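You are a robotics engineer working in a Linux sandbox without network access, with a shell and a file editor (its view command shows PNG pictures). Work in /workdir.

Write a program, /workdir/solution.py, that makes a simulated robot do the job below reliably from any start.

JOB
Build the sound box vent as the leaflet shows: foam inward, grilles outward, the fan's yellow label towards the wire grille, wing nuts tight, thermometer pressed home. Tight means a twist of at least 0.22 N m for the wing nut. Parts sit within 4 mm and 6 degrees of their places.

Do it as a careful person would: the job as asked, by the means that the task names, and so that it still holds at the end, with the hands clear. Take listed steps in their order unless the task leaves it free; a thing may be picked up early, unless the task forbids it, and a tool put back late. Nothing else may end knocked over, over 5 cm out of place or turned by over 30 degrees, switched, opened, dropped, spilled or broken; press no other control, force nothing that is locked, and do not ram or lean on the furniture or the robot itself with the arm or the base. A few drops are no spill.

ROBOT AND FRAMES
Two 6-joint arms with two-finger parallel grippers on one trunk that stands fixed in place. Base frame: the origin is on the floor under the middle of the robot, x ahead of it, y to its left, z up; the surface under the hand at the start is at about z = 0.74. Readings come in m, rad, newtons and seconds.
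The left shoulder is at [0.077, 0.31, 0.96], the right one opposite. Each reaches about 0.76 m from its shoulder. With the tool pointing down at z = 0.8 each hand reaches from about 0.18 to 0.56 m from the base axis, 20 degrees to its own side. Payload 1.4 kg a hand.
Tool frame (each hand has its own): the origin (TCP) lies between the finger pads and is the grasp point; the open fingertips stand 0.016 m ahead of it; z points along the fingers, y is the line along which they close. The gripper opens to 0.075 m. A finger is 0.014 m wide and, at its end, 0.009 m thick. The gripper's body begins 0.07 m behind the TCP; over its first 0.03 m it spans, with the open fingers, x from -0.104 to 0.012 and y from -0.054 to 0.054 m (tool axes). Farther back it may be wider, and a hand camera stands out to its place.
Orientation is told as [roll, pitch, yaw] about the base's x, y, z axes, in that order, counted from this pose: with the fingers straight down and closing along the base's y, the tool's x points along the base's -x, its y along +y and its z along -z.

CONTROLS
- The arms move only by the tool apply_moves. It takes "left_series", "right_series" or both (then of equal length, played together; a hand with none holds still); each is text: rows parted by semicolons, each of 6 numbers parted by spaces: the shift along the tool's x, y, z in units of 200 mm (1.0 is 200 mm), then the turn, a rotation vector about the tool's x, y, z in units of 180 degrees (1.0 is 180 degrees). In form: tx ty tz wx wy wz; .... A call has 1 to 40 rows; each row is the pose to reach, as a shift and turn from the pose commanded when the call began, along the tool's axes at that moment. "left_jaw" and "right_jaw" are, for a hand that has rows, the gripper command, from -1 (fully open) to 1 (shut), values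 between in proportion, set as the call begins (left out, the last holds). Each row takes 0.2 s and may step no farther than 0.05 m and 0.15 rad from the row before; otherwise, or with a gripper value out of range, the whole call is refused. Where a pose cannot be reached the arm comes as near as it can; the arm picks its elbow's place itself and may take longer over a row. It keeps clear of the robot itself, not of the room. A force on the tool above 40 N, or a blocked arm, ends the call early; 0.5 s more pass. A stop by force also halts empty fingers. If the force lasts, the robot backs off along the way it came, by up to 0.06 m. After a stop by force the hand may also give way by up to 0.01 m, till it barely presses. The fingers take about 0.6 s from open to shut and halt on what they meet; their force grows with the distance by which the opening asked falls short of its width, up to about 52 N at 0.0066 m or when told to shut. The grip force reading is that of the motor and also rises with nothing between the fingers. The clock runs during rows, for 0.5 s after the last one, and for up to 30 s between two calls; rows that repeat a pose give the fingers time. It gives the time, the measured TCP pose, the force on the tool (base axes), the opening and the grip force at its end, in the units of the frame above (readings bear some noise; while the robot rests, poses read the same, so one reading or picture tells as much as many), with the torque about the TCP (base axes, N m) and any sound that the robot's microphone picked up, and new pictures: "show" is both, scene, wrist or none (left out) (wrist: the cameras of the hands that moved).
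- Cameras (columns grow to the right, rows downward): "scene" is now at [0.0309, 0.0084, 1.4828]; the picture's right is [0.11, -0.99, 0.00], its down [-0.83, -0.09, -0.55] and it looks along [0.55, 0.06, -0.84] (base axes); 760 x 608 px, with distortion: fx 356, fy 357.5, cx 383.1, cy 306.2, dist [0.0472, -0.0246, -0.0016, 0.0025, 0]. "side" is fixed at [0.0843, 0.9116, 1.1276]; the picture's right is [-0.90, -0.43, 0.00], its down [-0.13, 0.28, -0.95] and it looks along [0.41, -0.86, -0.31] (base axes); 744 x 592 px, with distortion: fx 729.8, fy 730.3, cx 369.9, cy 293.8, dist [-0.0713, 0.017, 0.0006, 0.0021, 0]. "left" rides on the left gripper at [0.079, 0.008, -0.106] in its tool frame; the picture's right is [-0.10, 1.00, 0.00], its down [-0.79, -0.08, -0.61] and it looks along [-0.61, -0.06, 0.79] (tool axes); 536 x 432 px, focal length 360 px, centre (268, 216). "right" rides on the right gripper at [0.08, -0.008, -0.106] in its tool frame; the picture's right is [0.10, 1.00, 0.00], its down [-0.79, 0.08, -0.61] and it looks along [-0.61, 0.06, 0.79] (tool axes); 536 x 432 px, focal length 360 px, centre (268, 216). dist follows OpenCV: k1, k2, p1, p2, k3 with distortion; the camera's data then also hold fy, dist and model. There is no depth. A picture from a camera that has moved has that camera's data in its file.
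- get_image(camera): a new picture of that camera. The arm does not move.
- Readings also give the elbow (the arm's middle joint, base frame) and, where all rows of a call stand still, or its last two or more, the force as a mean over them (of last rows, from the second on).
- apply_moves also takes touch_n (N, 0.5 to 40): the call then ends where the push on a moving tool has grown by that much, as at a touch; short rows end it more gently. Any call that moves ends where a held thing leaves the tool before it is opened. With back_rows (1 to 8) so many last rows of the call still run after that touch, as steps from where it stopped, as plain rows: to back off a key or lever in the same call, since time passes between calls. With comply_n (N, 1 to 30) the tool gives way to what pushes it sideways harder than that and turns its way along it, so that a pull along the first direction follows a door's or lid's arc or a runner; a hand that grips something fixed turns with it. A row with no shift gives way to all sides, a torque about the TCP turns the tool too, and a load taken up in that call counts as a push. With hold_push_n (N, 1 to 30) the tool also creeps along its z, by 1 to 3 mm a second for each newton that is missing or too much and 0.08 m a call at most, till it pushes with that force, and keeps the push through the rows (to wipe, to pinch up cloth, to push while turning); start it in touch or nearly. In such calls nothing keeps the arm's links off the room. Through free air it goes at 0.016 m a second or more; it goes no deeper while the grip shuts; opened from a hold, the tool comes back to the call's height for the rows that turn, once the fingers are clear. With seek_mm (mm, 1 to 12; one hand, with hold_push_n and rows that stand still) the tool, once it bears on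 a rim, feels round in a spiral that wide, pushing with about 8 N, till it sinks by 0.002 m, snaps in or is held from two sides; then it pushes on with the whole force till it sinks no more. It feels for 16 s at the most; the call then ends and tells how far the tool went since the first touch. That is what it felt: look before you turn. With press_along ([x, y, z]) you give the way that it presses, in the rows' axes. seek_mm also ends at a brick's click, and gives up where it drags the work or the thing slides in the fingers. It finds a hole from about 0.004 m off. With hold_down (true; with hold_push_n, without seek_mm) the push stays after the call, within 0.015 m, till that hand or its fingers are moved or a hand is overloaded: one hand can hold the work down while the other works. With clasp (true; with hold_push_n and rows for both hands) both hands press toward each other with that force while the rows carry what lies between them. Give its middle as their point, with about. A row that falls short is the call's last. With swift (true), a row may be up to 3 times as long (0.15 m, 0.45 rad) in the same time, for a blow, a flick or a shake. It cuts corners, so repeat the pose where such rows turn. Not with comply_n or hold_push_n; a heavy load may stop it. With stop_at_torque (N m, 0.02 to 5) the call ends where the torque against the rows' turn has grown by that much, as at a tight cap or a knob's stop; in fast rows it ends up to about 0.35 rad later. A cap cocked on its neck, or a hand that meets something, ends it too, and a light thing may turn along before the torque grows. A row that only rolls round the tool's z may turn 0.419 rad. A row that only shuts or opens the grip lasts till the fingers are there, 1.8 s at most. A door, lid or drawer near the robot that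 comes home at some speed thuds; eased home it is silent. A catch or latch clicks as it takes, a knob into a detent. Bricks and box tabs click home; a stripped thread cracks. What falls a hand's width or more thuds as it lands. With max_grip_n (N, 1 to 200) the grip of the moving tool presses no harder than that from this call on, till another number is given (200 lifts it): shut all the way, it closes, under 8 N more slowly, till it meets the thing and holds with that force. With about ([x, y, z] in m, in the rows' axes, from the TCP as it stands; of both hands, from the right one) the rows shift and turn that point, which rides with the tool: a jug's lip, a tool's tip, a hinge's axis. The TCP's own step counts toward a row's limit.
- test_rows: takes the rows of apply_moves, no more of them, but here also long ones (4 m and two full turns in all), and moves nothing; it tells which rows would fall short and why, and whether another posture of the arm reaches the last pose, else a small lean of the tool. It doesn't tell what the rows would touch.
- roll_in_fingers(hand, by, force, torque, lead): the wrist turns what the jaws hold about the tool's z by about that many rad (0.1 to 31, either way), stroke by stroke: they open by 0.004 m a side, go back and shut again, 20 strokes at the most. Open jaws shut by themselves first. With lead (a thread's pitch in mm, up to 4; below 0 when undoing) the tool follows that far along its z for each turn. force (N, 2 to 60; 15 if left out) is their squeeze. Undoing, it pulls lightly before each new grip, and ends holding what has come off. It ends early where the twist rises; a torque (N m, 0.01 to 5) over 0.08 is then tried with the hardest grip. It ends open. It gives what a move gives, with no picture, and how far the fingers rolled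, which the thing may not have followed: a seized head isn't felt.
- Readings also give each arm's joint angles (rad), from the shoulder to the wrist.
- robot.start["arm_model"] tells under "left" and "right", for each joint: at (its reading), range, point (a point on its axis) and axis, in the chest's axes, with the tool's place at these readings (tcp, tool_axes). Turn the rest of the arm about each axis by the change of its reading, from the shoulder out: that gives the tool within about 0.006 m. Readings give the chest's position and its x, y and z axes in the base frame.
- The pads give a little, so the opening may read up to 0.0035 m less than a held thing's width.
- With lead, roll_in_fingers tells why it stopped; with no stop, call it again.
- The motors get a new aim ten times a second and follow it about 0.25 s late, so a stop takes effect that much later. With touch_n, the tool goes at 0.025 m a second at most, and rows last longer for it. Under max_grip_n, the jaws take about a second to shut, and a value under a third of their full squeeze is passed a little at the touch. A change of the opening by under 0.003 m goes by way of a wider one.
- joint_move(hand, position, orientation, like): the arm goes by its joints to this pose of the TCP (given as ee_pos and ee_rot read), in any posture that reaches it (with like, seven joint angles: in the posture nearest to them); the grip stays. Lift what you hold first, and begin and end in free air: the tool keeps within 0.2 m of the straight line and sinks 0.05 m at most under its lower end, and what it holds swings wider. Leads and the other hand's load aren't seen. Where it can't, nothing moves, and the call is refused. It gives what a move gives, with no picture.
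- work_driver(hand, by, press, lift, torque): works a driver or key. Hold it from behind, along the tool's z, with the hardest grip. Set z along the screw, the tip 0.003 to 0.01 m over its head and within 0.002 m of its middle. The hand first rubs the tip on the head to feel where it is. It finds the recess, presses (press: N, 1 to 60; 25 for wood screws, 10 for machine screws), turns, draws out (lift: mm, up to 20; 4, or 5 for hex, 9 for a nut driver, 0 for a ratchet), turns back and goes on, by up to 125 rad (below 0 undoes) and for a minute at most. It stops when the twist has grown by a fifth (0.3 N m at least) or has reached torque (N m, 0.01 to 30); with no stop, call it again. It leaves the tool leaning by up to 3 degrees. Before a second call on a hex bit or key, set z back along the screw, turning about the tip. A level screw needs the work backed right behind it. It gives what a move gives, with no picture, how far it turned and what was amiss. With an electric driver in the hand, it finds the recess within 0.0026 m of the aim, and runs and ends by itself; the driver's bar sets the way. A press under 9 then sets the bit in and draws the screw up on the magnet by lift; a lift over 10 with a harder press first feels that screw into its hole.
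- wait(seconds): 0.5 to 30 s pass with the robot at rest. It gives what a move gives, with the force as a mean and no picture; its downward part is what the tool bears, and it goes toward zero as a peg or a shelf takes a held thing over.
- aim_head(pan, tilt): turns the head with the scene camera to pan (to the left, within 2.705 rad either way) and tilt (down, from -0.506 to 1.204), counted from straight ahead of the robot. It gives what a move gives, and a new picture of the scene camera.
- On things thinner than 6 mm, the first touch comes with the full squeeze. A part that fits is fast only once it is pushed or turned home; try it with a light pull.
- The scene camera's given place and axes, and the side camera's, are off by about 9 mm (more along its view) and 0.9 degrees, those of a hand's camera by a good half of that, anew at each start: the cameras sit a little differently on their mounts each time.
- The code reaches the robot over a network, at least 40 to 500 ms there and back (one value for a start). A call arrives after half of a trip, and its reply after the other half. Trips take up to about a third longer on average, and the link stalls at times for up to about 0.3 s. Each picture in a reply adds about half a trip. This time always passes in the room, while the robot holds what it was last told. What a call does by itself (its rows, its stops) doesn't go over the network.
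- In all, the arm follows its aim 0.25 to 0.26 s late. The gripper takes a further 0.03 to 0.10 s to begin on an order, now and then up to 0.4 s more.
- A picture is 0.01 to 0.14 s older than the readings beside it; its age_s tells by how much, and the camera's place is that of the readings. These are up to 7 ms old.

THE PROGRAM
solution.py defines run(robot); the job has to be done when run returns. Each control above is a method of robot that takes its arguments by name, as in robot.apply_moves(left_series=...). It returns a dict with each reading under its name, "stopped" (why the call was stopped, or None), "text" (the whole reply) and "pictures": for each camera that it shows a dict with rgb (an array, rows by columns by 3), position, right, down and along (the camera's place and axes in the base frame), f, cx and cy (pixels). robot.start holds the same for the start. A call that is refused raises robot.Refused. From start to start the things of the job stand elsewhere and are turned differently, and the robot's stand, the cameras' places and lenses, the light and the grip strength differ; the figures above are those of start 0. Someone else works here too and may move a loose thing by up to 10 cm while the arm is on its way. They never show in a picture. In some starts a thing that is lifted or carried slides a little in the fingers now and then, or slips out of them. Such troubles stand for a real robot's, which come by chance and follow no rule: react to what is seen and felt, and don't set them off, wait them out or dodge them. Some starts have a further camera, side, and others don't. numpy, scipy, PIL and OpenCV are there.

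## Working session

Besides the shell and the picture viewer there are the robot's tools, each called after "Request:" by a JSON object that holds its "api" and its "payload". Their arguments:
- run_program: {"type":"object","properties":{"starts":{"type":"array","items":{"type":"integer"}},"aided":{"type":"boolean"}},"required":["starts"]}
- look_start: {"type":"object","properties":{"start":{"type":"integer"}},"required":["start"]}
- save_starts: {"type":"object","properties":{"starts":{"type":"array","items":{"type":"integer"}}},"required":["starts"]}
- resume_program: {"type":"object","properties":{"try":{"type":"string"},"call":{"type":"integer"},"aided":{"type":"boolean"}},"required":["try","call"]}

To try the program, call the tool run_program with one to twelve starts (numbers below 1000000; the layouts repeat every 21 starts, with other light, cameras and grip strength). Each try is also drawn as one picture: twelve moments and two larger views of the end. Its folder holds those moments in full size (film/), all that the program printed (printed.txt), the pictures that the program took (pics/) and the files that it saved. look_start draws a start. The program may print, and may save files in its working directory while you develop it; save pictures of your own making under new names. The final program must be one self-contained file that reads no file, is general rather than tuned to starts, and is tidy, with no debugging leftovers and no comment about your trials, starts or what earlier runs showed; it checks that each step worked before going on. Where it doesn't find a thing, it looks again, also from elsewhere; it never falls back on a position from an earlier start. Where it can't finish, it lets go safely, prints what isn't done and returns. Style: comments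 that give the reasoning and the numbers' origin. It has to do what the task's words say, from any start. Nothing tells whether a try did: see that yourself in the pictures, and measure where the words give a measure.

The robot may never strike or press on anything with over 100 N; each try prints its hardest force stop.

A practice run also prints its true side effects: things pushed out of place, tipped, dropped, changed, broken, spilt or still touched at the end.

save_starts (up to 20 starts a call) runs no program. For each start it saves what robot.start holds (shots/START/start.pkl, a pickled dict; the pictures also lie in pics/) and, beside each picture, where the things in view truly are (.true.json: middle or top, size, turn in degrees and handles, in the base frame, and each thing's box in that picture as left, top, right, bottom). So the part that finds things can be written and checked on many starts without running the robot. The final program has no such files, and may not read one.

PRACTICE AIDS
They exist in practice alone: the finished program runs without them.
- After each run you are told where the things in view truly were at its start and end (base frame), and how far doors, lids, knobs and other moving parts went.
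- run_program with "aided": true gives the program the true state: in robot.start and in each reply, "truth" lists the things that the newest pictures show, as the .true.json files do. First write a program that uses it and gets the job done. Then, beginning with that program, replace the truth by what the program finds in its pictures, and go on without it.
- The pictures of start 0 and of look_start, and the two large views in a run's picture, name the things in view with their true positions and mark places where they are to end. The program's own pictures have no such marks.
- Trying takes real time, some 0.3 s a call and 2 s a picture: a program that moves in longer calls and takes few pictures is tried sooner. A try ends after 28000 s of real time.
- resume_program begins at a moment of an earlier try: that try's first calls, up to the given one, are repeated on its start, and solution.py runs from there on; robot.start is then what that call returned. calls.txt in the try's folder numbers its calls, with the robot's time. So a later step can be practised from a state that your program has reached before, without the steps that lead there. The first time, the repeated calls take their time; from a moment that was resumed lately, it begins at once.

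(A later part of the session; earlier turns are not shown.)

```bash
cd /workdir; cat dev/k3.py
```

```text
# ---------------------------------------------------------------------------------------------
# Keeping clear: boxes against boxes.

def boxes(placed):
    """The poses and half sizes of all boxes of these (poses, shape) pairs."""
    return (np.concatenate([T[..., None, :, :] @ shape.frames for T, shape in placed], -3),
            np.vstack([shape.halves for _, shape in placed]))


def clearance(movers, obstacles, cap=0.04):
    """For each of a row of poses of the moving boxes, their distance from the obstacles, up to `cap`
    (by separating axes, so never overstated; below zero where they overlap)."""
    (frames, half), (back, size) = movers, (inv(obstacles[0]), obstacles[1])
    local = frames[..., :3, 3] @ back[:, :3, :3].reshape(-1, 3).T + back[:, :3, 3].ravel()
    beyond = np.maximum(np.abs(local) - size.ravel(), 0) ** 2
    reach = (np.linalg.norm(half, axis=1)[:, None] + cap) ** 2
    row, mover, other = np.nonzero(beyond[..., 0::3] + beyond[..., 1::3] + beyond[..., 2::3] < reach)
    D = back[other] @ frames[row, mover]
    R = D[:, :3, :3]
    own, fixed = np.swapaxes(R, 1, 2), np.broadcast_to(np.eye(3), R.shape)
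    axes = unit(np.concatenate([fixed, own, np.cross(fixed[:, :, None], own[:, None]).reshape(-1, 9, 3)], 1) + 1e-9)
    apart = np.abs(axes @ D[:, :3, 3:]) - np.abs(axes) @ size[other][..., None] - np.abs(axes @ R) @ half[mover][..., None]
    result = np.full(len(frames), cap)
    np.minimum.at(result, row, apart.max((1, 2), initial=-1))
    return result


# ---------------------------------------------------------------------------------------------
# The arms: where they truly are, and how to bring them to a pose in spite of friction.

OPENING = 0.075
# A finger's cross-sections as the hand's camera shows them: height, front, back, inner and outer face (mm).
FINGER = [(15.6, 8.3, -4.2, 0, 0.6), (9.3, 6.1, -11.1, 0, 4.1), (-9.6, 6.6, -27.2, 0.6, 6.7),
          (-49.9, 6.8, -61, 3.1, 23.2)]


def finger_shape(side):
    rings = [np.array([[f, side * i, z], [b, side * i, z], [f, side * o, z], [b, side * (i + o) / 2, z]])
             for z, f, b, i, o in FINGER]
    return Shape(*[(DARK, np.vstack(pair)) for pair in zip(rings, rings[1:])],
                 box(OTHER, (-88, 10), (2 * side, 27 * side), (-69, -48)))


def finger_bulk(side):
    """The same outline in steps, and at least as thick as the description has the finger's end."""
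    return Shape(*[box(OTHER, (back, 8), (0, side * thick), z) for z, back, thick in (
        ((13, 16), -5, 8), ((8, 13), -11, 8), ((1, 8), -18, 8), ((-10, 1), -27, 8), ((-23, -10), -38, 12), ((-36, -23), -50, 18),
        ((-49, -36), -61, 23), ((-69, -49), -88, 27))])


FINGER_BULK = [finger_bulk(1), finger_bulk(-1)]
HAND_SHAPE = Shape(box(OTHER, (-104, 12), 112, (-100, -66)), rod(OTHER, 66, (-200, -100), (-44, 0), sides=8))
LINK_SHAPES = [None, Shape(box(OTHER, 70, 70, (40, 220)), box(OTHER, 110, 110, (220, 300))), Shape(box(OTHER, (-40, 280), 84, (-45, 55))),
               Shape(box(OTHER, (-40, 100), 72, (-110, 30))), None, None]
CAMERA_SHAPE = Shape(box(OTHER, 34, 34, (-32, -2)), box(OTHER, 14, (0, 75), (-70, -20)))
# What each joint's reading may be off by, and how far it rests short of its command (degrees).
JOINT_ERROR = np.array([0.9, 0.8, 0.8, 3.0, 2.0, 4.0]) * DEG
FRICTION = np.array([0.33, 1.25, 0.85, 0.65, 0.65, 0.75]) * DEG
# The joints' stiffness (N m/rad) and the lid's weight (N), from how far the joints give under it: 20 mm in all, at a long reach.
STIFFNESS, LID_WEIGHT = np.array([80, 80, 80, 10, 10, 10]), 3.1
PLAY, JITTER = spread(3.5, 3, 0.6, 0.7), spread(0.6, 0.5, 0.12, 0.16)
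HAND_MOUNT = np.array([3 * MM, 3 * MM, 6.5 * MM, 0.3 * DEG, 0.3 * DEG, 0.3 * DEG])
# With the elbow straighter than this, the robot sets its joints some degrees off, and the tool up to 40 mm.
STRETCHED = 30 * DEG
# About how far the hand and its load travel for a radian of each joint (m).
LEVER = np.array([0.45, 0.45, 0.35, 0.28, 0.22, 0.14])


class Trouble(Exception):
    """A step did not work; whoever catches this looks again and tries anew."""


def camera_pose(data):
    u, _, v = np.linalg.svd(np.stack([data["right"], data["down"], data["along"]], 1))
    return pose(data["position"], u @ v)


def read_pose(reply, hand):
    return pose(reply[hand + "_ee_pos"], Rotation.from_euler("xyz", reply[hand + "_ee_rot"]).as_matrix() @ DOWN)


class Arm:
    def __init__(self, rig, name):
        self.rig, self.name, self.links, world = rig, name, [], rig.world
        self.root = Node(world, "link", rig.base, None, spread(2.5, 1.5, 0, 0))
        # The readings are true to about 2 mm for a tool that points down in the middle of its range. So each joint's
        # error comes with a shift of the whole arm that cancels it there; a level tool may lie 25 mm short.
        links = chain(name, ik(name, tool_pose([0.42, 0.31 * SIDE[name], 0.9]))[0])
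        for axis, error, shape, T in zip(JOINT_AXES, JOINT_ERROR, LINK_SHAPES, links):
            self.links.append(link := Node(world, "link", (self.links or [self.root])[-1], shape=shape))
            effect = np.zeros(len(world.cov))
            effect[link.slots[3 + axis]], effect[self.root.slots[:3]] = 1, np.cross(T[:3, axis], T[:3, 3] - links[-1][:3, 3])
            world.cov += error ** 2 * np.outer(effect, effect)
        self.hand = Node(world, "hand", self.links[-1], None, PLAY, HAND_SHAPE)
        self.fingers = [Node(world, "finger", self.hand, None, np.eye(6)[1] * 0.2 * MM, finger_shape(s)) for s in (1, -1)]
        self.camera = Node(world, "camera", self.hand, None, HAND_MOUNT, CAMERA_SHAPE)
        self.grasp = Node(world, "grasp", self.hand)
        start = rig.robot.start
        self.camera.read = inv(read_pose(start, name)) @ camera_pose(start["pictures"][name])
        self.q = ik(name, read_pose(start, name))[0]
        self.command = self.q.copy()
        self.lag, self.borne = np.array([-FRICTION, FRICTION]), np.zeros(6)
        self.held, self.jaw, self.adrift = None, OPENING, False
        self.update(start)

    def update(self, reply):
        q = ik(self.name, read_pose(reply, self.name))[0]
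        moved = np.abs(q - self.q).max()
        self.hand.fade(math.exp(-moved / (50 * DEG)), PLAY)
        self.hand.loosen(JITTER * min(moved / (0.3 * DEG), 1))
        self.q, self.width = q, reply[self.name + "_grip_width"]
        self.force = np.array(reply[self.name + "_wrist_force"])
        for node, T in zip(self.links + [self.hand], arm_links(self.name, q)):
            node.read = T
        for node, side in zip(self.fingers, (1, -1)):
            node.read = pose([0, side * self.width / 2, 0])

    @property
    def pose(self):
        return self.hand.pose

    @property
    def offsets(self):
        return np.array([rotvec(link.T[:3, :3])[axis] for link, axis in zip(self.links, JOINT_AXES)])

    def chain(self, q):
        """Where the links, and at last the tool, truly are at these joint readings."""
        *links, tool = (self.root.pose @ T for T in chain(self.name, q + self.offsets))
        return *links, tool @ self.hand.T

    @property
    def laden(self):
        """Whether the hand holds the lid; all other parts are light enough to pass for friction."""
        return bool(self.held) and self.held.name == "lid"

    def bearing(self, q):
        """How far each joint's command must run ahead to bear the load."""
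        if not self.laden:
            return np.zeros(6)
        links = self.chain(q)
        load = (links[-1] @ inv(self.pose) @ self.held.pose)[:3, 3]
        weight = LID_WEIGHT * (load[2] > TABLE_Z + 0.004)
        return weight / STIFFNESS * [link[:3, axis] @ np.cross(load - link[:3, 3], [0, 0, 1]) for link, axis in zip(links, JOINT_AXES)]

    def solve(self, T):
        """The joint readings at which the tool truly has the poses T, and the room left to the joints' ends."""
        return ik(self.name, inv(self.root.pose) @ T @ inv(self.hand.T), self.offsets)

    def parts(self, T, opening):
        """The hand's parts, as (poses, shape) pairs, with the tool at the poses T."""
        fingers = [(T @ flat_pose(0, side * opening / 2, 0, 0), shape) for side, shape in zip((1, -1), FINGER_BULK)]
        return [(T, HAND_SHAPE), (T @ self.camera.read, CAMERA_SHAPE), *fingers]

    def boxes(self, q, opening=None):
        """The boxes of the arm at a row of joint readings: as it is now, or empty with this opening."""
        *links, T = self.chain(q)
        placed = [(link, shape) for link, shape in zip(links, LINK_SHAPES) if shape]
        if opening is None:
            opening = max(self.width, self.jaw)
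            if self.held:
                placed.append((T @ inv(self.pose) @ self.held.pose, self.held.shape))
        return boxes(placed + self.parts(T, opening))

    def route(self, goal, obstacles):
        """A joint path to the goal: straight up, along the straight joint line raised over whatever
        is in its way, and straight down. On a table higher is safer, so no search is needed."""
        margin = 0.04 if self.laden else 0.025
        line = np.linspace(self.q, goal, 3 + int(np.linalg.norm((goal - self.q) * LEVER) / 0.03))
        tools, layers, stuck = self.chain(line)[-1], [line], False
        for height in np.arange(1, 19) * 0.015:
            q, room = self.solve(up(height) @ tools)
            # Where the tool cannot rise as it is turned, the shoulder alone lifts it on.
            stuck = stuck | (room < 0.005)
            layers.append(np.where(stuck[:, None], layers[-1] - np.eye(6)[1] * 0.015 / LEVER[1], q))
        layers = np.array(layers)
        room = clearance(self.boxes(layers.reshape(-1, 6)), obstacles, margin).reshape(len(layers), -1)
        # The other hand may be overhead; then the way must stay lower.
        for top in (19, 12, 7, 3, 1):
            least = np.minimum.accumulate(room[top - 1::-1])[::-1]
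            need = (least >= least[-1] - 0.001).argmax(0)
            if least[-1].min() > 0.006 and all(room[:need[k] + 1, k].min() > min(room[0, k] - 0.005, 0.003) for k in (0, -1)):
                break
        else:
            raise Trouble("no free way")
        n = np.arange(len(line))
        level = np.max([np.interp(n, [i, j], need[[i, j]], 0, 0) for i, j in itertools.combinations(n, 2)], 0)
        across = [[np.interp(level[k], range(len(layers)), joint) for joint in layers[:, k].T] for k in n]
        # The arm follows 0.25 s late, so it rests at the two corners not to cut them.
        return list(np.vstack([layers[need[0]:0:-2, 0][::-1], across[0 if need[0] else 1:], layers[need[-1]:0:-2, -1], line[-1:]]))

    def send(self, commands, jaw=None, **options):
        """Play joint commands as rows, split where a row would step too far."""
        path, limits = [self.command], np.array([0.04, 0.14]) * (3 if options.get("swift") else 1)
        for q in commands:
            for count in itertools.count(1):
                part = np.linspace(path[-1], q, count + 1)
                poses = fk(self.name, part)
                if (np.linalg.norm(gap(poses[:-1], poses[1:]).reshape(-1, 2, 3), axis=2) <= limits).all():
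                    break
            path += list(part[1:])
        if jaw is not None:
            self.jaw = jaw
            options[self.name + "_jaw"] = float(np.clip(1 - 2 * jaw / OPENING, -1, 1))
        for first in range(1, len(path), 40):
            part = np.array(path[first:first + 40])
            rows = gap(fk(self.name, self.command), fk(self.name, part)) / np.repeat([0.2, math.pi], 3)
            options[self.name + "_series"] = "; ".join(" ".join("%.6f" % v for v in row) for row in rows)
            reply = self.rig.call("apply_moves", **options)
            self.command = part[-1]
            if reply["stopped"]:
                self.command, self.borne = self.q.copy(), np.zeros(6)
                break
            if "out of reach" in reply["text"]:
                self.resync()
        return reply

    def follow(self, path, touching=False, **options):
        """Move the joints' readings along a path: each command runs ahead of its joint by the friction in the
        way it goes. In free air, that friction is learnt from where the joints come to rest. A tool that is
        `touching` stays behind its path, so each joint's way is then reckoned from where it stands."""
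        commands, last, ahead, way = [], self.q, self.command - self.q - self.borne, np.full(6, -1)
        free = options.pop("learn", not touching)
        learn = free and min(self.q[2], path[-1][2]) > STRETCHED
        for q in path:
            since = self.q if touching else last
            moves = np.abs(q - since) > 0.04 * DEG
            way, last = np.where(moves, q > since, way), np.where(moves, q, since)
            ahead, self.borne = np.where(moves, self.lag[way, range(6)], ahead), self.bearing(last)
            commands.append(np.clip(last + ahead + self.borne, Q_LOW + 0.002, Q_HIGH - 0.002))
        reply = self.send(commands, **options)
        if reply["stopped"] and (free or "left the tool" in reply["stopped"]):
            self.adrift = True
            raise Trouble(reply["stopped"])
        for j in np.flatnonzero((way >= 0) & learn):
            short = self.command[j] - self.q[j] - self.borne[j]
            self.lag[way[j], j] += 0.4 * np.clip(short - self.lag[way[j], j], -0.6 * DEG, 0.6 * DEG)
        return reply

    def glide(self, *poses, step=0.012, **options):
        """Move the tool through these poses along straight lines."""
        path = [self.pose]
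        for T in poses:
            way = gap(path[-1], T)
            count = 2 + int(max(np.linalg.norm(way[:3]) / step, np.linalg.norm(way[3:]) / 0.1))
            path += list(path[-1] @ nudge(np.linspace(0, 1, count + 1)[1:, None] * way))
        q, room = self.solve(np.array(path[1:]))
        if room.min() < -0.03:
            raise Trouble("out of reach")
        return self.follow(list(q), **options)

    def lift(self, height, **options):
        """Raise the tool by that much, or as far as it can go."""
        q, room = self.solve(up(np.linspace(0, height, 3 + int(height / 0.012))[1:]) @ self.pose)
        if room[0] > -0.01:
            self.follow(list(q[np.minimum.accumulate(room) > -0.01]), **options)

    def home_in(self, T, within, point=(0, 0, 0), tries=5):
        """Glide to T, and go on correcting until a point that rides with the tool is that near its place."""
        for _ in range(tries):
            miss = gap(self.pose, T)
            if max(np.linalg.norm(miss[:3] + np.cross(miss[3:], point)), 0.06 * np.linalg.norm(miss[3:])) < within:
                break
            self.glide(T)

    def resync(self):
        """Make the command known again, after a stop or where the robot could not reach it."""
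        T = fk(self.name, self.q)
        self.command, self.borne, self.adrift = self.q.copy(), np.zeros(6), False
        with contextlib.suppress(self.rig.robot.Refused):
            self.rig.call("joint_move", hand=self.name, position=T[:3, 3].tolist(),
                          orientation=Rotation.from_matrix(T[:3, :3] @ DOWN).as_euler("xyz").tolist())

    def relax(self):
        """Stop pressing: command each joint into the middle of its friction."""
        self.borne = np.zeros(6)
        self.send([self.q + self.lag.mean(0)])

    def set_jaw(self, opening, **options):
        return self.send([self.command] * 2, jaw=opening, **options)


class Rig:
    """The robot and the belief about it and the room."""

    def __init__(self, robot):
        self.robot, self.world = robot, World()
        self.head = Node(self.world, "camera", None, None, 1.8 * HAND_MOUNT)
        # The things are placed as the head first sees them, so its error shows as a shift of both arms.
        self.base = Node(self.world, "link", None, None, spread(10, 0.5, 0.1, 0.8))
        self.arms = {name: Arm(self, name) for name in SIDE}

    def call(self, control, **arguments):
        reply = getattr(self.robot, control)(**arguments)
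        if "left_ee_pos" in reply:
            for arm in self.arms.values():
                arm.update(reply)
        return reply

    def picture(self, camera):
        data = self.call("get_image", camera=camera)["pictures"][camera]
        if camera in self.arms:
            return Picture(data, self.arms[camera].camera)
        self.head.read = camera_pose(data)
        return Picture(data, self.head)
```

```bash
cd /workdir; sed -n 1,400p dev/k6.py
```

```text
# ---------------------------------------------------------------------------------------------
# Looking, picking and putting.

# The middle of what a hand's camera sees below its fingertips, as a direction in the tool's axes.
GAZE = np.array([-0.41, 0, 0.91])
# How a thing may sit in the fingers, in the tool's axes: the pads fix all but a slide and a turn on them.
SLIDE = np.array([1 * MM, 0.15 * MM, 1 * MM, 0.3 * DEG, 1.5 * DEG, 0.3 * DEG])
# Half the length of the part of a panel that goes into its slot.
HALF_TAB = dict(baffle=0.018, filter=0.018, louvre=0.018, grille=0.018, fan=0.04, wall=0.06)
TRIES = 7


def park_pose(hand):
    return tool_pose([0.25, 0.48 * SIDE[hand], 1.02], -0.1, 0.5 * SIDE[hand])


class Hands:
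    def __init__(self, robot):
        self.rig = Rig(robot)
        self.room, self.world, self.arms = Room(self.rig), self.rig.world, self.rig.arms
        self.troubles, self.pinning = 0, None

    def other(self, arm):
        return next(a for a in self.arms.values() if a is not arm)

    def drive(self, arm, goal):
        if arm.adrift:
            # Finding the command again may lower the hand by 20 mm, so that is done higher up.
            arm.lift(0.04 * (arm.pose[2, 3] < 0.95), learn=False)
            arm.resync()
        arm.follow(arm.route(goal, self.room.obstacles([arm.held], self.other(arm))), jaw=arm.jaw)

    def park(self, arm):
        goal = ik(arm.name, park_pose(arm.name))[0]
        if np.abs(arm.q - goal).max() > 0.1 and arm is not self.pinning:
            self.drive(arm, goal)

    def travel(self, arm, T):
        self.park(self.other(arm))
        goal, room = arm.solve(T)
        if room < -0.03:
            raise Trouble("out of reach")
        self.drive(arm, goal)

    def view(self, arm, point, distance, along=-Z, variety=0.0):
        """Bring an empty hand's camera about that far from a point, looking as nearly as it can along a direction."""
        other, random, count = self.other(arm), self.world.random, 2000
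        if not other.held:
            self.park(other)
        far = distance * np.where(np.arange(count) % 3, random.uniform(0.7, 1.3, count), random.uniform(1.3, 2.2, count))
        R = tool_pose(np.zeros(3), random.uniform(-45, 25, count) * DEG, random.uniform(-180, 180, count) * DEG)[:, :3, :3]
        eye = point - R @ GAZE * far[:, None]
        q, room = arm.solve(pose(eye - R @ arm.camera.read[:3, 3], R))
        cost = 2 * np.abs(far / distance - 1) - 2 * R @ GAZE @ unit(along) + 0.3 * np.linalg.norm((q - arm.q) * LEVER, axis=1)
        cost += 0.1 * np.abs(q[:, 5]) + variety * random.normal(size=count)
        ok = np.flatnonzero(room > 0.05)
        ok = ok[np.argsort(cost[ok])][:400]
        own = arm.links + arm.fingers + [arm.hand, arm.camera]
        for k in ok[clearance(arm.boxes(q[ok], OPENING), self.room.obstacles(arm=other)) > 0.03]:
            if self.world.cast(eye[k], (point - eye[k])[None], own)[0][0] > 1 - 0.05 / far[k]:
                arm.jaw = OPENING
                return self.drive(arm, q[k])
        raise Trouble("no view")

    def glance(self, arm, without=None):
        """Take a picture with a hand's camera, and correct the belief by its fingers and the things at rest."""
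        picture = self.rig.picture(arm.name)
        fingers = fit(self.world, picture, arm.fingers, 0.1, tries=12)
        T = arm.pose  # DEV
        things, saved = self.room.at_rest([without, arm.held, self.other(arm).held]), self.world.save()
        picture.share = fit(self.world, picture, things, 0.33, tries=150)
        if picture.share < 0.5:
            # The hand may be farther off than reckoned; a wider search counts only if it finds clearly more.
            first, least = self.world.save(), max(picture.share + 0.04, 0.38)
            self.world.restore(saved)
            arm.hand.loosen(2 * PLAY)
            share = fit(self.world, picture, things, least, tries=200)
            say("   loosened after", picture.share, share)
            if share > least:
                picture.share = share
            else:
                self.world.restore(first)
        say("   glance", arm.name, fingers, picture.share, gap(T, arm.pose)[:3] * 1e3, gap(T, arm.pose)[3:] / DEG)
        snap(self, picture)  # DEV
        return picture

    def confirm(self, picture, thing, node, sigma, level=False):
        """Match one thing anew, allowing its node that much change, or else four times as much. True if it is there."""
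        saved, before, results, mirrors = self.world.save(), thing.pose, [], CHROME in thing.shape.material
        for scale in (1, 4):
            node.loosen(scale * sigma, level)
            share = fit(self.world, picture, [thing], tries=32 * scale)
            _, seen, suited = likeness(picture, thing.shape, thing.pose[None], backdrop(self.world, picture, thing, thing.pose[None]))
            say("   confirm", thing.name, scale, share, seen[0], suited[0], gap(before, thing.pose)[:3] * 1e3, gap(before, thing.pose)[3:] / DEG)
            snap(self, picture, thing)  # DEV
            if share > 0.55 and suited[0] > 0.75:
                return True
            if share > 0.3 and suited[0] > 0.65 - 0.25 * (mirrors or share > 0.55):
                results.append((share + suited[0] - 0.02 * scale, self.world.save()))
            self.world.restore(saved)
        if results:
            self.world.restore(max(results, key=lambda result: result[0])[1])
        return bool(results)

    def sight(self, arm, thing):
        """Check that a thing is where it is believed to be."""
        picture = self.glance(arm, thing if thing.name not in ("floor", "lid") else None)
        sigma = spread(1, 0.3, 0.5, 1) if thing.parent else spread(3, 0.3, 0.3, 3)
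        if not self.confirm(picture, thing, thing, sigma, True):
            raise Trouble(f"the {thing.name} is not where it was")

    def sight_held(self, arm, eye):
        """Measure, with the camera of the hand `eye`, how the held thing sits in the fingers."""
        picture, thing = self.glance(eye), arm.held
        if thing.name == "thermometer" and not arm.measured:
            # The pads do not square a disc: it may sit some 20 degrees off any way.
            sigma, T = spread(2, 2, 9, 9), thing.pose
            guesses = T @ pose(thing.shape.centre + 0.015 * Z) @ nudge(self.world.random.normal(size=(3000, 6)) * sigma * [1, 1, 1, 1.3, 1.3, 0])
            merit = hunt(self.world, picture, thing, guesses @ pose(-thing.shape.centre - 0.015 * Z), sigma / 2, 6)
            say("   in hand", merit, *self.world.note, gap(T, thing.pose)[:3] * 1e3, gap(T, thing.pose)[3:] / DEG)
            arm.grasp.put(arm.hand, np.eye(4), spread(1.5, 1.5, 3, 3))
            thing.hang(arm.grasp, np.zeros(6))
            arm.measured = True
        if not self.confirm(picture, thing, arm.grasp, SLIDE):
            raise Trouble(f"the {thing.name} does not show in the fingers")
        return picture

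    def roomiest(self, arm, thing, width, tool):
        """The opening that leaves the fingers most room, towards the thing and towards its neighbours."""
        if thing.name == "floor":
            return width + 0.009  # One finger goes into a slot.
        openings = np.minimum(width + np.array([0.01, 0.014, 0.019, 0.025]), OPENING)
        around = self.room.obstacles([thing])
        room = np.min([clearance(arm.boxes(arm.solve(up(np.full(4, h)) @ tool)[0], openings), around) for h in (0.008, 0.02)], 0)
        return openings[np.argmax(np.minimum(room + 0.004, (openings - width) / 2) - 0.01 * openings)]

    def take(self, arm, thing, grip, force=200):
        """Come down on a thing and close the fingers on it."""
        def aim(height):
            """Should the thing prove farther off than planned, the fingers rather take a little less of it than stretch the arm."""
            tools = skewed(thing, thing.pose @ grip.pose, grip.skew) @ up(-np.linspace(0, 0.006, 7))
            bent = np.append(arm.solve(tools[:-1])[0][:, 2] > STRETCHED, True)
            return up(height) @ tools[bent.argmax()]

        height = rise(thing, thing.pose, aim(0))[0]
        arm.jaw = self.roomiest(arm, thing, opening_for(grip.width, grip.skew) - 0.014, aim(0))
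        self.travel(arm, aim(height))
        before = thing.pose
        self.sight(arm, thing)
        if np.linalg.norm(gap(before, thing.pose)[:3]) > 0.006:
            arm.glide(aim(height))
            self.sight(arm, thing)
        arm.home_in(aim(height - 0.008), 0.002, tries=2)
        arm.glide(aim(0.002))
        # The shoulder's friction varies by about a degree, which tells the more the farther the hand is out.
        if np.linalg.norm(gap(arm.pose, aim(0))[:3]) > max(0.011, 0.023 * np.linalg.norm(arm.pose[:3, 3] - arm_root(arm.name))):
            raise Trouble(f"the hand is held up on its way to the {thing.name}")
        arm.home_in(aim(0), 0.0015, tries=2)
        if grip.skew:
            thing.put(None, skewed(thing, thing.pose @ grip.pose, grip.skew) @ inv(grip.pose), np.zeros(6))
        self.close(arm, thing, grip, force)

    def close(self, arm, thing, grip, force=200):
        d = gap(grip.pose, inv(thing.pose) @ arm.pose)
        arm.set_jaw(0, max_grip_n=force)
        say("   width", arm.width, grip.width, "grip off", d[:3] * 1e3, d[3:] / DEG)
        # A disc on a panel's face, 3 mm thick, may or may not be between the pads; a handle stays aslant till it is lifted.
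        if not -0.0055 < arm.width - grip.width < 0.003 + 0.02 * abs(grip.skew):
            raise Trouble(f"the fingers did not get the {thing.name}")
        # The pads square the thing up and centre it; its slide and turn on them stay as they were.
        self.touched(thing.parent)
        arm.grasp.put(arm.hand, np.eye(4), SLIDE + abs(grip.skew) * np.array([0.005, 0.002, 0.005, 0.15, 0.15, 0.15]))
        thing.put(arm.grasp, inv(grip.pose @ nudge(d * [1, 0, 1, 0, 1, 0])), np.zeros(6))
        arm.held, arm.held_width, arm.measured = thing, min(arm.width, grip.width), False

    def touched(self, thing):
        """The board under a thing that was handled may have shifted a little."""
        if thing and thing.line[-1].name in BOARDS:
            thing.line[-1].loosen(spread(1, 0, 0, 0.3), True)

    def pick(self, arm, thing, grip):
        board = thing.parent
        self.take(arm, thing, grip)
        start = arm.pose
        arm.lift(hover(thing.shape, thing.pose, self.room.obstacles([thing])))
        if board and thing.name in SEATS:
            if (risen := arm.pose[2, 3] - start[2, 3]) < 0.015:
                arm.lift(0.022 - risen)
            say("   lifted", (arm.pose[2, 3] - start[2, 3]) * 1e3, arm.force)
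            # A tab that is cocked in its slot takes the board up with it. Free, a wall reads up to 4.5 N, the others 3 N.
            if -arm.force[2] > 4.6 + 1.5 * (thing.name == "wall") + 0.5 * self.troubles:
                arm.glide(start, step=0.005, touching=True)
                self.let_go(arm, board, SEATED)
                board.loosen(spread(4, 0, 0, 2), True)
                raise Trouble(f"the {thing.name} jams in its slot")

    def let_go(self, arm, parent, sigma):
        thing = arm.held
        arm.relax()
        arm.set_jaw(self.roomiest(arm, thing, arm.width, arm.pose))
        thing.hang(parent, sigma)
        self.touched(parent)
        arm.held = None
        arm.lift(rise(thing, thing.pose, arm.pose)[0])

    def lower(self, arm, seat, eye=None):
        """Carry the held thing over a seat and bring it home there; `eye` is the hand that watches."""
        thing, half = arm.held, HALF_TAB.get(arm.held.name, 0) * bool(seat.depth)
        # A tab goes in by one corner, the other 4.5 mm higher: then only its thickness has to meet the slot.
        side, cock, grip = 1, 0.00225 / (half or np.inf), inv(thing.pose) @ arm.pose
        if half:
            # It is the corner nearer to the fingers, and after trouble the other one, unless the joints' ends say otherwise.
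            room = arm.solve(up(np.array([[0], [0.1]])) @ seat.pose @ pose(R=turn(1, np.array([cock, -cock]))) @ grip)[1].min(0)
            side = (1, -1)[np.argmax(np.minimum(room, 0.05) + (0.1 * grip[0, 3] + 1e-4) * (-1) ** self.troubles * np.array([1, -1]))]
        foot = thing.shape.corners[:, 2].min() * Z + side * half * X

        def tool(height, x=-0.003 * bool(half), y=0.0, lean=1):
            """The tool's pose for the foot at that height. Beside neighbours the top also leans 3 degrees away from them."""
            R = turn(1, side * lean * cock) @ turn(0, -np.sign(seat.aside) * lean * 3 * DEG)
            return up(height) @ seat.pose @ pose(foot + [side * x, y, 0], R) @ pose(-foot) @ inv(thing.pose) @ arm.pose

        def miss(T):
            """How far the thing's foot is from where it would be with the tool at T."""
            return carry(thing.pose, foot) - carry(T @ inv(arm.pose) @ thing.pose, foot)

        def above():
            return (carry(thing.pose, foot) - carry(seat.pose, foot))[2]

        def press(*poses):
            arm.glide(*poses, step=0.003, touching=True)
            say("   down", above() * 1e3, gap(seat.pose, thing.pose)[:3] * 1e3, gap(seat.pose, thing.pose)[3:] / DEG, arm.force)

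        def look(hand):
            if self.sight_held(arm, hand).share < 0.3 and seat.depth and hand is (eye or arm):
                raise Trouble("the place does not show")

        height = hover(thing.shape, seat.pose, self.room.obstacles([thing]))
        way = [(h, seat.aside) for h in np.arange(height, seat.depth + 0.02, -0.03)]
        between_studs = thing.name == "wall" and seat.aside
        if between_studs:
            way = [(height, 0.002), (0.102, 0.002), (0.035, seat.aside)]
        self.travel(arm, tool(height, y=way[0][1] if way else 0, lean=0))
        look(arm)
        if eye:
            arm.glide(tool(height))
            self.view(eye, carry(seat.pose, foot) + [0, 0.13 * SIDE[eye.name] * (thing.name == "lid"), seat.depth], 0.27, [0, -SIDE[eye.name], -0.8])
            look(eye)
        for h, aside in way:
            if between_studs and h < 0.1:
                # The other panels stand 1.6 mm inside a wall and the studs 8 mm outside: once it is past
                # the studs' tops, it slides down along them, which also squares it.
                arm.glide(tool(0.102, y=-0.012, lean=0), tool(0.065, y=-0.012, lean=0), learn=False)
                h, aside = (h, aside) if above() < 0.074 else (0.065, -0.012)
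            arm.home_in(tool(h, y=aside, lean=0), 0.002, carry(inv(arm.pose) @ thing.pose, foot), 1)
            if above() > h + 0.008:
                raise Trouble(f"the {thing.name} is held up on its way down")
            arm.home_in(tool(h, y=aside, lean=0), 0.003, carry(inv(arm.pose) @ thing.pose, foot), 1)
        if not seat.depth:
            arm.home_in(tool(0.007), 0.002, carry(inv(arm.pose) @ thing.pose, foot), 2)
            # Down till the thing stays behind, which shows that it stands.
            for height in (-0.004, -0.008, -0.012, -0.016):
                press(tool(height))
                if above() > height + 0.003:
                    break
            return
        for attempt in range(4 if half else 7):
            # What the cameras tell is off by up to a millimetre, so later tries are strewn about it.
            x, y = self.world.random.normal(size=2) * 0.0007 * (attempt > 1) - [0.003 * bool(half), 0]
            arm.glide(tool(seat.depth + 0.008, x, y))
            if attempt % 2 or not attempt and height > seat.depth + 0.02:
                look(eye or arm)
            # The joints keep their aim best once they all run downwards, so the aim is checked just above the rim.
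            for again in range(3):
                if again:
                    arm.glide(tool(seat.depth + 0.008, x, y))
                arm.glide(T := tool(seat.depth + 0.003, x, y))
                say("   aim", miss(T) * 1e3, gap(T, arm.pose)[3:] / DEG)
                if np.linalg.norm(miss(T)[:2]) + 0.16 * abs(gap(T, arm.pose)[5]) * (thing.name == "lid") < 0.0009 + 0.0008 * bool(half):
                    break
            low = seat.depth - 0.0055 - 0.001 * attempt * bool(half)
            press(tool(low, x, y))
            if half:
                # The wrist gives about 2 mm for each newton, so against friction a sweep of 9 mm moves the corner
                # by some 3 mm. It drops in, slides to the slot's end, and the rest of the tab follows.
                if above() > seat.depth - 0.0045:
                    press(*[tool(low, y=sweep) for sweep in (0.009, -0.009, 0)])
                # A joint that turns back may lift the hand by 5 mm, so the aim first goes well below where the corner is.
                low = min(low, above()) - 0.007 - 0.001 * attempt
                press(tool(low), tool(low, 0.013), tool(min(low, -0.003), 0.011, lean=0))
                press(tool(-0.004, 0, lean=0))
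            else:
                if above() > seat.depth - 0.003 - 0.001 * arm.laden:
                    # It bears on the rim, and is trailed round in a widening spiral.
                    press(*[tool(low, *(0.002 + a / 110000) * heading(a)[:2]) for a in range(0, 541, 60)], tool(low, x, y))
                # Down by steps of 14 mm (10 N at the most) while it follows: a lid may be on at one end only, and tilt.
                limit = seat.depth - 0.003
                while 0.001 < above() < limit:
                    limit = above() - 0.007
                    press(up(-min(above() + 0.004, 0.014)) @ arm.pose)
            self.touched(seat.parent)
            if above() < 0.0038 + 0.0015 * bool(half):
                return
            arm.relax()
            arm.lift(seat.depth + 0.006 - above(), learn=False)
        raise Trouble(f"the {thing.name} does not go home")

    def put(self, arm, seat):
        """Put the held thing in its seat, let go, and see that it is there."""
        thing = arm.held
        self.lower(arm, seat, self.other(arm) if thing.name in ("lid", "thermometer") and seat.depth else None)
        self.let_go(arm, seat.parent, SEATED)
        if seat.depth:
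            thing.put(seat.parent, seat.T, spread(1, 2, 1, 1))
        else:
            thing.put(None, pose([*thing.pose[:2, 3], seat.pose[2, 3]], seat.pose[:3, :3]), np.zeros(6))
            thing.loosen(spread(2, 0.3, 0.3, 4), True)
        self.sight(arm, thing)
        say("   lies", gap(seat.pose, thing.pose)[:3] * 1e3, gap(seat.pose, thing.pose)[3:] / DEG)
        tell(self, thing)  # DEV
        if seat.depth:
            if not sits(thing, seat.pose, spread(4, 3.5 + 20 * (thing.name == "thermometer"), 6, 6)):
                raise Trouble(f"the {thing.name} does not sit right")
            thing.put(seat.parent, seat.T, SEATED)
        thing.sure = True

    def hand_over(self, giver, taker, grip, air):
        thing = giver.held
        self.travel(giver, air @ inv(thing.pose) @ giver.pose)
        self.sight_held(giver, giver)
        taker.jaw = opening_for(grip.width)
        self.drive(taker, taker.solve(thing.pose @ grip.pose @ up(-0.06))[0])
        for back in (0.03, 0.015):
            picture = self.glance(taker)
            share = fit(self.world, picture, giver.fingers + [thing], 0.3, tries=150)
            say("   met", share)
            snap(self, picture, thing)  # DEV
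            if share < 0.3:
                raise Trouble("the hands do not find each other")
            taker.home_in(thing.pose @ grip.pose @ up(-back), 0.002, tries=2)
        taker.home_in(thing.pose @ grip.pose, 0.0012, tries=3)
        self.close(taker, thing, grip)
        giver.held = None
        giver.set_jaw(opening_for(giver.width))
        giver.glide(giver.pose @ up(-0.05))

    def overview(self):
        for arm in self.arms.values():
            self.park(arm)
        return self.rig.picture("scene")

    def examine(self, thing, point, seats, attempt):
        """Look for a thing near a point from close by. A fair match has to show again in a second view."""
        earlier = thing.pose if thing.parent else None
        for look in range(3):
            arm = self.arms["left" if point[1] > 0 else "right"]
            # A standing panel is seen aslant, so that its face shows.
            face = thing.pose[:3, 1] * (thing.name in SEATS and abs(thing.pose[2, 1]) < 0.3)
            along = face * np.sign(face @ (point - arm_root(arm.name))) - Z
            self.view(arm, point, min(0.19 + thing.shape.radius, 0.32) + 0.05 * (attempt > 0 and not look), along, 0.15 * bool(attempt + look))
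            picture, saved = self.glance(arm, thing), self.world.save()
            merit = self.room.find(picture, thing, point, seats, askew=attempt > 0)
            snap(self, picture, thing)  # DEV
            # Paper and worn paint have the dial's colours, but show under a third of its edges.
            edges = thing.share if merit and thing.name == "thermometer" else 1
            if merit < 0.4 or edges < 0.33:
                self.world.restore(saved)
                return False
            point = middle(thing)
            plain = picture.inside(picture.project(point), 30) and self.room.read_marks(picture, thing)
            if plain and (merit > 1.5 and edges > 0.45 or earlier is not None and sits(thing, earlier, spread(8, 6, 15, 15))):
                tell(self, thing)  # DEV
                return True
            earlier = thing.pose
        return False

    def locate(self, thing, seats=()):
        """Find a thing anew: where it was last; else where the head thinks it sees it; else all over the table."""
        last, tried = middle(thing), []
        last[2] = max(last[2], TABLE_Z)
        spots = sorted((spot for spot in patch(last, 1.2, 0.2) if self.room.on_table(spot, -0.05) and spot[0] < 0.85 and abs(spot[1]) < 0.7),
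                       key=lambda spot: np.linalg.norm(spot - last[:2]))
        points = [last, None, last, None, None] + [np.append(spot, TABLE_Z + 0.03) for spot in spots[1:]]
        for attempt, point in enumerate(points):
            if point is None:
                if self.room.find(self.overview(), thing, None, seats, tried) < 0.3:
                    continue
                point = middle(thing)
            with contextlib.suppress(Trouble):
                if self.examine(thing, point, seats, attempt):
                    thing.sure = True
                    return
            tried.append(point)
            thing.put(None, NOWHERE, np.zeros(6))
        thing.put(None, NOWHERE @ pose(last), np.zeros(6))
        raise Trouble(f"the {thing.name} cannot be found")

    def review(self):
        """See with the head whether someone has moved a board."""
```

```bash
cd /workdir; sed -n 400,700p dev/k6.py
```

```text
        """See with the head whether someone has moved a board."""
        picture = self.overview()
        for board in (self.room.things[kind][0] for kind in BOARDS):
            if not board.parent:
                saved, before = self.world.save(), board.pose
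                merit = self.room.find(picture, board, middle(board))
                if merit < 0.8 or np.linalg.norm(middle(board) - carry(before, board.shape.centre)) < 0.015:
                    self.world.restore(saved)

    def recover(self):
        """After trouble: open a hand that has lost its load, and lift both hands clear. Returns the hand that still holds."""
        for arm in self.arms.values():
            if arm.held and arm.width < arm.held_width - 0.004:
                x, y = middle(arm.held)[:2]
                arm.held.put(None, flat_pose(x, y, self.room.ground(np.array([[x, y]]), arm.held)[0], yaw_of(arm.held.pose)), np.zeros(6))
                arm.held = None
            if not arm.held and arm.jaw == 0:
                arm.set_jaw(opening_for(max(arm.width, 0.02)))
            if arm.pose[2, 3] < 0.93:
                arm.lift(0.04, learn=False)
        return next((arm for arm in self.arms.values() if arm.held), None)

    def give_up(self):
        """Put down whatever is held, on a free spot if there is a way, and draw both hands back."""
        with contextlib.suppress(Trouble):
            arm = self.recover()
            leg = arm and Planner(self.room, arm.held, arm).leg(self.rests(arm.held))
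            if leg:
                self.put(arm, leg[2])
        for arm in self.arms.values():
            with contextlib.suppress(Trouble):
                if arm.held:
                    # Straight down until the hand stays behind, so that the thing does not fall.
                    for T in up(-np.arange(0.01, 0.3, 0.01)) @ arm.pose:
                        arm.glide(T, touching=True)
                        if arm.pose[2, 3] > T[2, 3] + 0.006:
                            break
                    self.let_go(arm, None, np.zeros(6))
            with contextlib.suppress(Trouble):
                self.park(arm)

    def bring(self, thing, goals, finish=None):
        """Bring a thing to one of the goals, whatever regrips, searches and new tries that takes."""
        holder, self.troubles = None, 0
        for _ in range(2 * TRIES):
            try:
                if not holder and not thing.sure:
                    self.locate(thing, goals)
                    for seat in goals:
                        if thing.parent is seat.parent and np.allclose(thing.T, seat.T):
                            return seat
                planner = Planner(self.room, thing, holder, variety=min(self.troubles, 3))
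                leg = planner.leg(goals, dearest=7) or (planner if holder or thing.parent else planner.widen()).leg(goals, self.rests(thing))
                if leg:
                    arm, grip, seat = leg
                    if not holder:
                        self.pick(arm, thing, grip)
                    if seat in goals:
                        (finish or self.put)(arm, seat)
                        return seat
                    self.put(arm, seat)
                    holder = None
                    continue
                meeting = planner.meeting(goals)
                if not meeting and (holder or thing.parent):
                    raise Trouble("no way to bring the " + thing.name)
                if not meeting:
                    if not self.stand_up(thing):
                        self.rake(thing)
                    continue
                giver, grip, taker, other_grip, air = meeting
                if not holder:
                    self.pick(giver, thing, grip)
                self.hand_over(giver, taker, other_grip, air)
                holder = taker
            except Trouble as trouble:
                say("  TROUBLE", trouble, self.rig.robot.n)
                self.troubles += 1
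                if self.troubles >= TRIES:
                    raise
                with contextlib.suppress(Trouble):
                    self.recover()
                    if self.troubles % 2 == 0 or "place" in str(trouble):
                        self.review()
                holder, thing.sure = next((arm for arm in self.arms.values() if arm.held), None), False
        raise Trouble(f"the {thing.name} could not be put in its place")

    def rests(self, thing):
        """Places where a thing can be put down to be gripped anew: slots, where a panel stands safest, and level free spots."""
        room, kind, around = self.room, thing.name, self.room.obstacles([thing])
        if kind == "lid":
            # Only the rack, which is empty by now, has room for it.
            rack = room.things["rack"][0]
            seats = [Seat(rack, place(x, y, yaw)) for x in (-40, 0) for y in (50, 86) for yaw in range(0, 360, 10)]
            spares = clearance(boxes([(np.array([up(0.02) @ seat.pose for seat in seats]), thing.shape)]), around)
            return [seat for seat, spare in zip(seats, spares) if spare > 0.012]
        # The walls' slots run close by the baffles, so a panel comes down outside of them.
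        seats = [Seat(board, T, TAB * MM - T[2, 3], 0.007 * np.sign(T[1, 3] * T[1, 1]) * (board.name == "floor" and abs(T[1, 3]) > 0.05))
                 for board, T in (room.slots(kind) if kind in SEATS else [])]
        spares = clearance(boxes([(np.array([up(0.018) @ seat.pose for seat in seats]).reshape(-1, 4, 4), thing.shape)]), around)
        seats = [seat for seat, spare in zip(seats, spares) if spare > 0.004]
        spots = patch(np.array([0.42, 0]), 0.7, 0.025)
        far = np.min([np.linalg.norm(spots - arm_root(hand)[:2], axis=1) for hand in SIDE], 0)
        spots, far = (v[(far < 0.56) & room.on_table(spots, 0.06)] for v in (spots, far))
        levels = room.ground(spots, thing)
        floor, rack = (room.things[board][0] for board in ("floor", "rack"))
        on_floor, on_rack = (board.shape.distance(carry(inv(board.pose), np.insert(spots, 2, board.pose[2, 3], axis=1))) < 0.01 for board in (floor, rack))
        # The closed box, which both hands reach, will do for the small parts that do not roll.
        on_floor &= kind not in ("buffer", "nut")
        ways = attitudes(kind, 0)
        ways = ways[:2] if kind == "thermometer" else ways if kind in SEATS and thing.pose[2, 2] < 0.5 else ways[:1]
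        for way in ways:
            poses = sweep([way], spots, np.arange(0, 360, 360 if kind == "buffer" else 20) * DEG).reshape(len(spots), -1, 4, 4)
            poses[..., 2, 3] += levels[:, None]
            # All that it stands on must be level for 25 mm around, and nothing may stand within 25 mm of it.
            corners = carry(way, thing.shape.corners)
            reach = np.linalg.norm(corners[corners[:, 2] < 0.005, :2], axis=1).max() + 0.025
            level = np.all([np.abs(room.ground(spots + reach * heading(a)[:2], thing) - levels) < 0.002 for a in range(0, 360, 45)], 0)
            free = clearance(boxes([(up(0.025) @ poses.reshape(-1, 4, 4), thing.shape)]), around).reshape(len(spots), -1) > 0.024
            # On the rack only a wall, standing across the slots, is sure not to sink into one.
            bridges = (kind == "wall") & (np.abs(poses[..., :3, 0] @ rack.pose[:3, 1]) > 0.25)
            free &= (level & ~on_floor)[:, None] & (bridges | ~on_rack[:, None])
            # Spots 8 cm apart are enough to choose from: the roomy ones, at an easy reach.
            rank = 1 + free.mean(1) + 10 * clearance(boxes([(up(0.07) @ poses[:, 0], thing.shape)]), around, 0.07) - 4 * np.abs(far - 0.36)
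            rank *= free.any(1)
            while rank.max() > 0:
                k = rank.argmax()
                seats += [Seat(room.table, inv(room.table.pose) @ T, cost=1.5) for T in poses[k, free[k]]]
                rank[np.linalg.norm(spots - spots[k], axis=1) < 0.08] = 0
        return seats

    def drag(self, thing, xs, ys, yaws, price, force=200):
        """Slide a board to the cheapest of these places that is free. False if there is no way."""
        start, around = thing.pose, self.room.obstacles([thing])
        around = around[0][1:], around[1][1:]
        spare = min(0.008, clearance(boxes([(start[None], thing.shape)]), around)[0] - 0.001)
        x, y, yaw = (v.ravel() for v in np.meshgrid(xs, ys, yaws))
        places = flat_pose(x, y, start[2, 3], yaw_of(start) + wrap(yaw - yaw_of(start), math.pi))
        free = np.all([clearance(boxes([(start @ nudge(part * gap(start, places)), thing.shape)]), around) > spare for part in np.linspace(0, 1, 7)], 0)
        # With its middle 45 mm from the table's edge (33 mm from the drawn-in rim), no push on a slot or stud tips it.
        places = places[free & self.room.on_table(places[:, :3, 3], 0.033)]
        costs = price(places)
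        goals = [Seat(self.room.table, inv(self.room.table.pose) @ places[k], cost=costs[k]) for k in np.argsort(costs)[:60]]
        say("  plan drag", start[:2, 3] * 1e3, spare, len(goals), [np.append(goal.pose[:2, 3] * 1e3, yaw_of(goal.pose) / DEG) for goal in goals[:1]])
        leg = goals and Planner(self.room, thing, dragging=True).leg(goals)
        if not leg:
            return False
        arm, grip, goal = leg
        self.take(arm, thing, grip, force)
        # If it slips from the fingers, it lies where it had got to, and that is looked at either way.
        with contextlib.suppress(Trouble):
            for _ in range(2):
                arm.glide(goal.pose @ inv(thing.pose) @ arm.pose, learn=False)
        self.let_go(arm, None, np.zeros(6))
        thing.put(None, flat_pose(*thing.pose[:2, 3], start[2, 3], yaw_of(thing.pose)), spread(3, 0.3, 0.05, 2))
        self.view(arm, thing.pose[:3, 3], 0.3)
        self.sight(arm, thing)
        thing.sure = True
        tell(self, thing)  # DEV
        if not sits(thing, goal.pose, spread(15, 15, 5, 6)):
            raise Trouble(f"the {thing.name} did not follow the hand")
        return True

    def stroke(self, arm, thing, path, opening):
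        """Come down beside or on a thing and move the fingers along a path, given in the thing's axes as it lies now."""
        height, arm.jaw = rise(thing, thing.pose, thing.pose @ path[0])[0], opening
        self.travel(arm, up(height) @ thing.pose @ path[0])
        self.sight(arm, thing)
        arm.home_in(up(height - 0.008) @ thing.pose @ path[0], 0.002, tries=2)
        arm.glide(thing.pose @ path[0], step=0.005, learn=False)
        arm.glide(*thing.pose @ path[1:], step=0.008, learn=False)
        say("   stroked", gap(thing.pose @ path[-1], arm.pose)[:3] * 1e3, arm.force)
        arm.relax()
        arm.lift(height, learn=False)
        thing.put(None, pose(arm.pose[:3, 3] * [1, 1, 0] - (thing.pose @ path[0])[:3, 3] * [1, 1, 0]) @ thing.pose, np.zeros(6))
        thing.sure = False

    def rake(self, thing):
        """Pull a thing that cannot be gripped where it is to a roomier place within easy reach, with the shut fingers laid over its edge."""
        random, count, options = self.world.random, 6000, []
        around, centre = self.room.obstacles([thing]), middle(thing)
        corners = carry(thing.pose, thing.shape.corners[8:16] if thing.name == "lid" else thing.shape.corners)
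        bearing, lean, over, length = random.uniform([-math.pi, 0, 0.008, 0.025], [math.pi, 70 * DEG, 0.025, 0.1], (count, 4)).T
        R = turn(2, bearing) @ turn(1, -lean) @ DOWN
        away, beneath = turn(2, bearing)[..., 0], R[..., 0]
        # The fingers' underside, some 5 mm from their middle, lies on the corner that stands out most against it.
        edge = corners[(corners @ (1e-3 * Z - beneath).T).argmax(0)]
        edge = centre * [1, 1, 0] + away * ((edge - centre) * away).sum(1)[:, None] + edge * Z
        tools = pose(edge - 0.005 * beneath + (over[:, None] - 0.0156) * R[..., 2],
                     R @ turn(0, random.uniform(-0.5, 0.5, count)) @ turn(2, random.uniform(-math.pi, math.pi, count)))
        pulls = pose(-np.linspace(0, 1, 5)[:, None, None] * away * length[:, None])
        way = np.array([clearance(boxes([(up(0.004) @ pull @ thing.pose, thing.shape)]), around) for pull in pulls])
        ends = carry(pulls[-1], centre)
        free = (way.min(0) > np.minimum(way[0], 0.002) - 0.001) & self.room.on_table(ends, 0.05)
        roomy = clearance(boxes([(up(0.02) @ pulls[-1] @ thing.pose, thing.shape)]), (around[0][1:], around[1][1:]))
        for arm in self.arms.values():
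            q, room = arm.solve(np.array([up(rise(thing, thing.pose, tools)) @ tools, *pulls[::2] @ tools]))
            awkward = np.abs(np.linalg.norm((ends - arm_root(arm.name))[:, :2], axis=1) - 0.38)
            # Fingers that reach deep and stand steep are least likely to slip over the edge.
            cost = np.where(free, strain(room.min(0)) + 30 * awkward - 40 * roomy - 100 * over * np.cos(lean) + lean, np.inf)
            ok = np.argsort(cost)[:min(800, np.isfinite(cost).sum())]
            if len(ok):
                spare = np.min([clearance(arm.boxes(joints[ok], 0.0), around, 0.02) for joints in q], 0)
                clear = (spare > 0) & (clearance(arm.boxes(q[1, ok], 0.0), boxes([(thing.pose, thing.shape)])) > -0.005)
                options += [(cost[k] + 0.002 / (s + 0.001), arm, k) for k, s in zip(ok[clear], spare[clear])]
        if not options:
            raise Trouble(f"the {thing.name} cannot be reached")
        cost, arm, k = min(options, key=lambda option: option[0])
        say("  plan rake", thing.name, arm.name, len(options), cost, centre * 1e3, pulls[-1, k, :2, 3] * 1e3, tools[k, :3, 2], over[k] * 1e3)
        self.stroke(arm, thing, inv(thing.pose) @ up(np.array([-0.002, -0.004])) @ pulls[[0, -1], k] @ tools[k], 0.002)

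    @contextlib.contextmanager
    def pinned(self, arm, board, point):
        """Meanwhile press on a board with the shut fingers, well away from a point, if the hand can reach it."""
        low, high = board.shape.corners[:8].min(0)[:2] + 0.012, board.shape.corners[:8].max(0)[:2] - 0.012
        x, y, yaw = self.world.random.uniform([*low, 0], [*high, 2 * math.pi], (600, 3)).T
        tools = board.pose @ flat_pose(x, y, 0, yaw) @ np.array([tip_pinch(Y, tilt, 0) for tilt in (-20, 0, 20)] * 200)
        q, room = arm.solve(up(np.array([[0.004], [0.03], [-0.015]])) @ tools)
        spare = clearance(arm.boxes(q[1], 0.0), self.room.obstacles(), 0.025)
        spare = np.minimum(spare, 0.012 + clearance(arm.boxes(q[0], 0.0), self.room.obstacles(), 0.025))
        far = np.linalg.norm(tools[:, :3, 3] - point, axis=1)
        cost = np.where((spare > 0.012) & (far > 0.22), strain(room.min(0)) - 100 * spare - 5 * far, np.inf)
        if np.isfinite(cost.min()):
            grip, arm.jaw = inv(board.pose) @ tools[cost.argmin()], 0.002
            say("  plan pin", arm.name, grip[:3, 3] * 1e3, cost.min())
            self.travel(arm, up(0.04) @ board.pose @ grip)
            self.glance(arm)
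            arm.home_in(up(0.015) @ board.pose @ grip, 0.003, tries=2)
            # 15 mm too deep presses with some 10 N.
            arm.glide(up(-0.015) @ board.pose @ grip, step=0.004, learn=False)
            self.pinning = arm
        try:
            yield
        finally:
            if self.pinning:
                self.pinning = None
                arm.relax()
                arm.lift(0.04, learn=False)

    def stand_up(self, thing):
        """Push a panel that lies flat against a board's side, and tilt it up there with a finger. False if there is no way."""
        centre, corners, options = middle(thing), carry(thing.pose, thing.shape.corners), []
        if thing.name not in SEATS or abs(thing.pose[2, 1]) < 0.5 or corners[:, 2].min() > TABLE_Z + 0.008:
            return False
        thick, angles = np.ptp(thing.shape.corners[:, 1]), np.linspace(-math.pi / 8, math.pi / 2, 11).clip(0)
        high = max(0.6 * thick, 0.008)
        for board, quarter in itertools.product([self.room.things[kind][0] for kind in ("tray", "rack", "floor")], range(4)):
            # In this frame the thing lies at the origin, and the board's side is `far` ahead along x.
            frame = flat_pose(*centre[:2], TABLE_Z, yaw_of(board.pose) + quarter * math.pi / 2)
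            side, own = carry(inv(frame) @ board.pose, board.shape.corners[:8]), carry(inv(frame), corners)
            far, axis = side[:, 0].min(), 2 * (abs(frame[:3, 0] @ thing.pose[:3, 2]) > abs(frame[:3, 0] @ thing.pose[:3, 0]))
            long = np.ptp(thing.shape.corners[:, axis])
            if not (0 < far < 0.2 and side[:, 1].min() < -0.015 and side[:, 1].max() > 0.015 and long < 0.1):
                continue
            around = self.room.obstacles([thing])
            slides = frame @ flat_pose(np.linspace(0, max(far - own[:, 0].max() - 0.005, 0), 8), 0, 0.004, 0) @ inv(frame) @ thing.pose
            if clearance(boxes([(slides, thing.shape)]), self.room.obstacles([thing, board])).min() < 0:
                continue
            # A pad rides on its near edge while its far edge slides into the corner. Only friction lifts it, so the
            # pad aims into it by some 22 mm (8 N), and dwells before it rises.
            radii = long - self.world.random.uniform(0.02, 0.026) * (1 - 0.4 * angles)
            arc = [[far - thick / 2 * math.sin(a) - r * math.cos(a), 0, r * math.sin(a) + high * math.cos(a)] for r, a in zip(radii, angles)]
            points = np.array([[own[:, 0].min() - 0.008, 0, high], *arc])
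            # The open hand leans so that its other finger stands over the thing.
            for arm, lean, aside, flip in itertools.product(self.arms.values(), (20, 28), range(-30, 31, 15), (1, -1)):
                T = pose(R=turn(0, aside * DEG)) @ pinch(np.zeros(3), flip * slant(lean + 90), slant(lean))
                path = frame @ pose(points - carry(T, np.array([0.002, -flip * OPENING / 2, 0.0156]))) @ T
                q, room = arm.solve(np.array([up(0.04) @ path[0], *path]))
                spare = clearance(arm.boxes(q, OPENING), (around[0][1:], around[1][1:])).min()
                if spare > 0.002 and clearance(arm.boxes(q, OPENING), around).min() > 0:
                    # The tray's side is higher than the finger, so the push itself holds the thing down there.
                    cost = strain(room.min()) + 10 * far + 0.003 / spare + abs(aside) / 20 + lean / 20 + 8 * (board.name == "tray")
                    options.append((cost, board, arm, inv(thing.pose) @ path))
        cost, *best = min(options, key=lambda option: option[0], default=[np.inf])
        if np.isfinite(cost):
            board, arm, path = best
            say("  plan stand up", thing.name, arm.name, len(options), cost, (thing.pose @ path)[[0, -1], :3, 3] * 1e3, (thing.pose @ path[0])[:3, 2])
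            with self.pinned(self.other(arm), board, centre):
                self.stroke(arm, thing, path, OPENING)
            board.loosen(spread(6, 0, 0, 2), True)
        return np.isfinite(cost)
```

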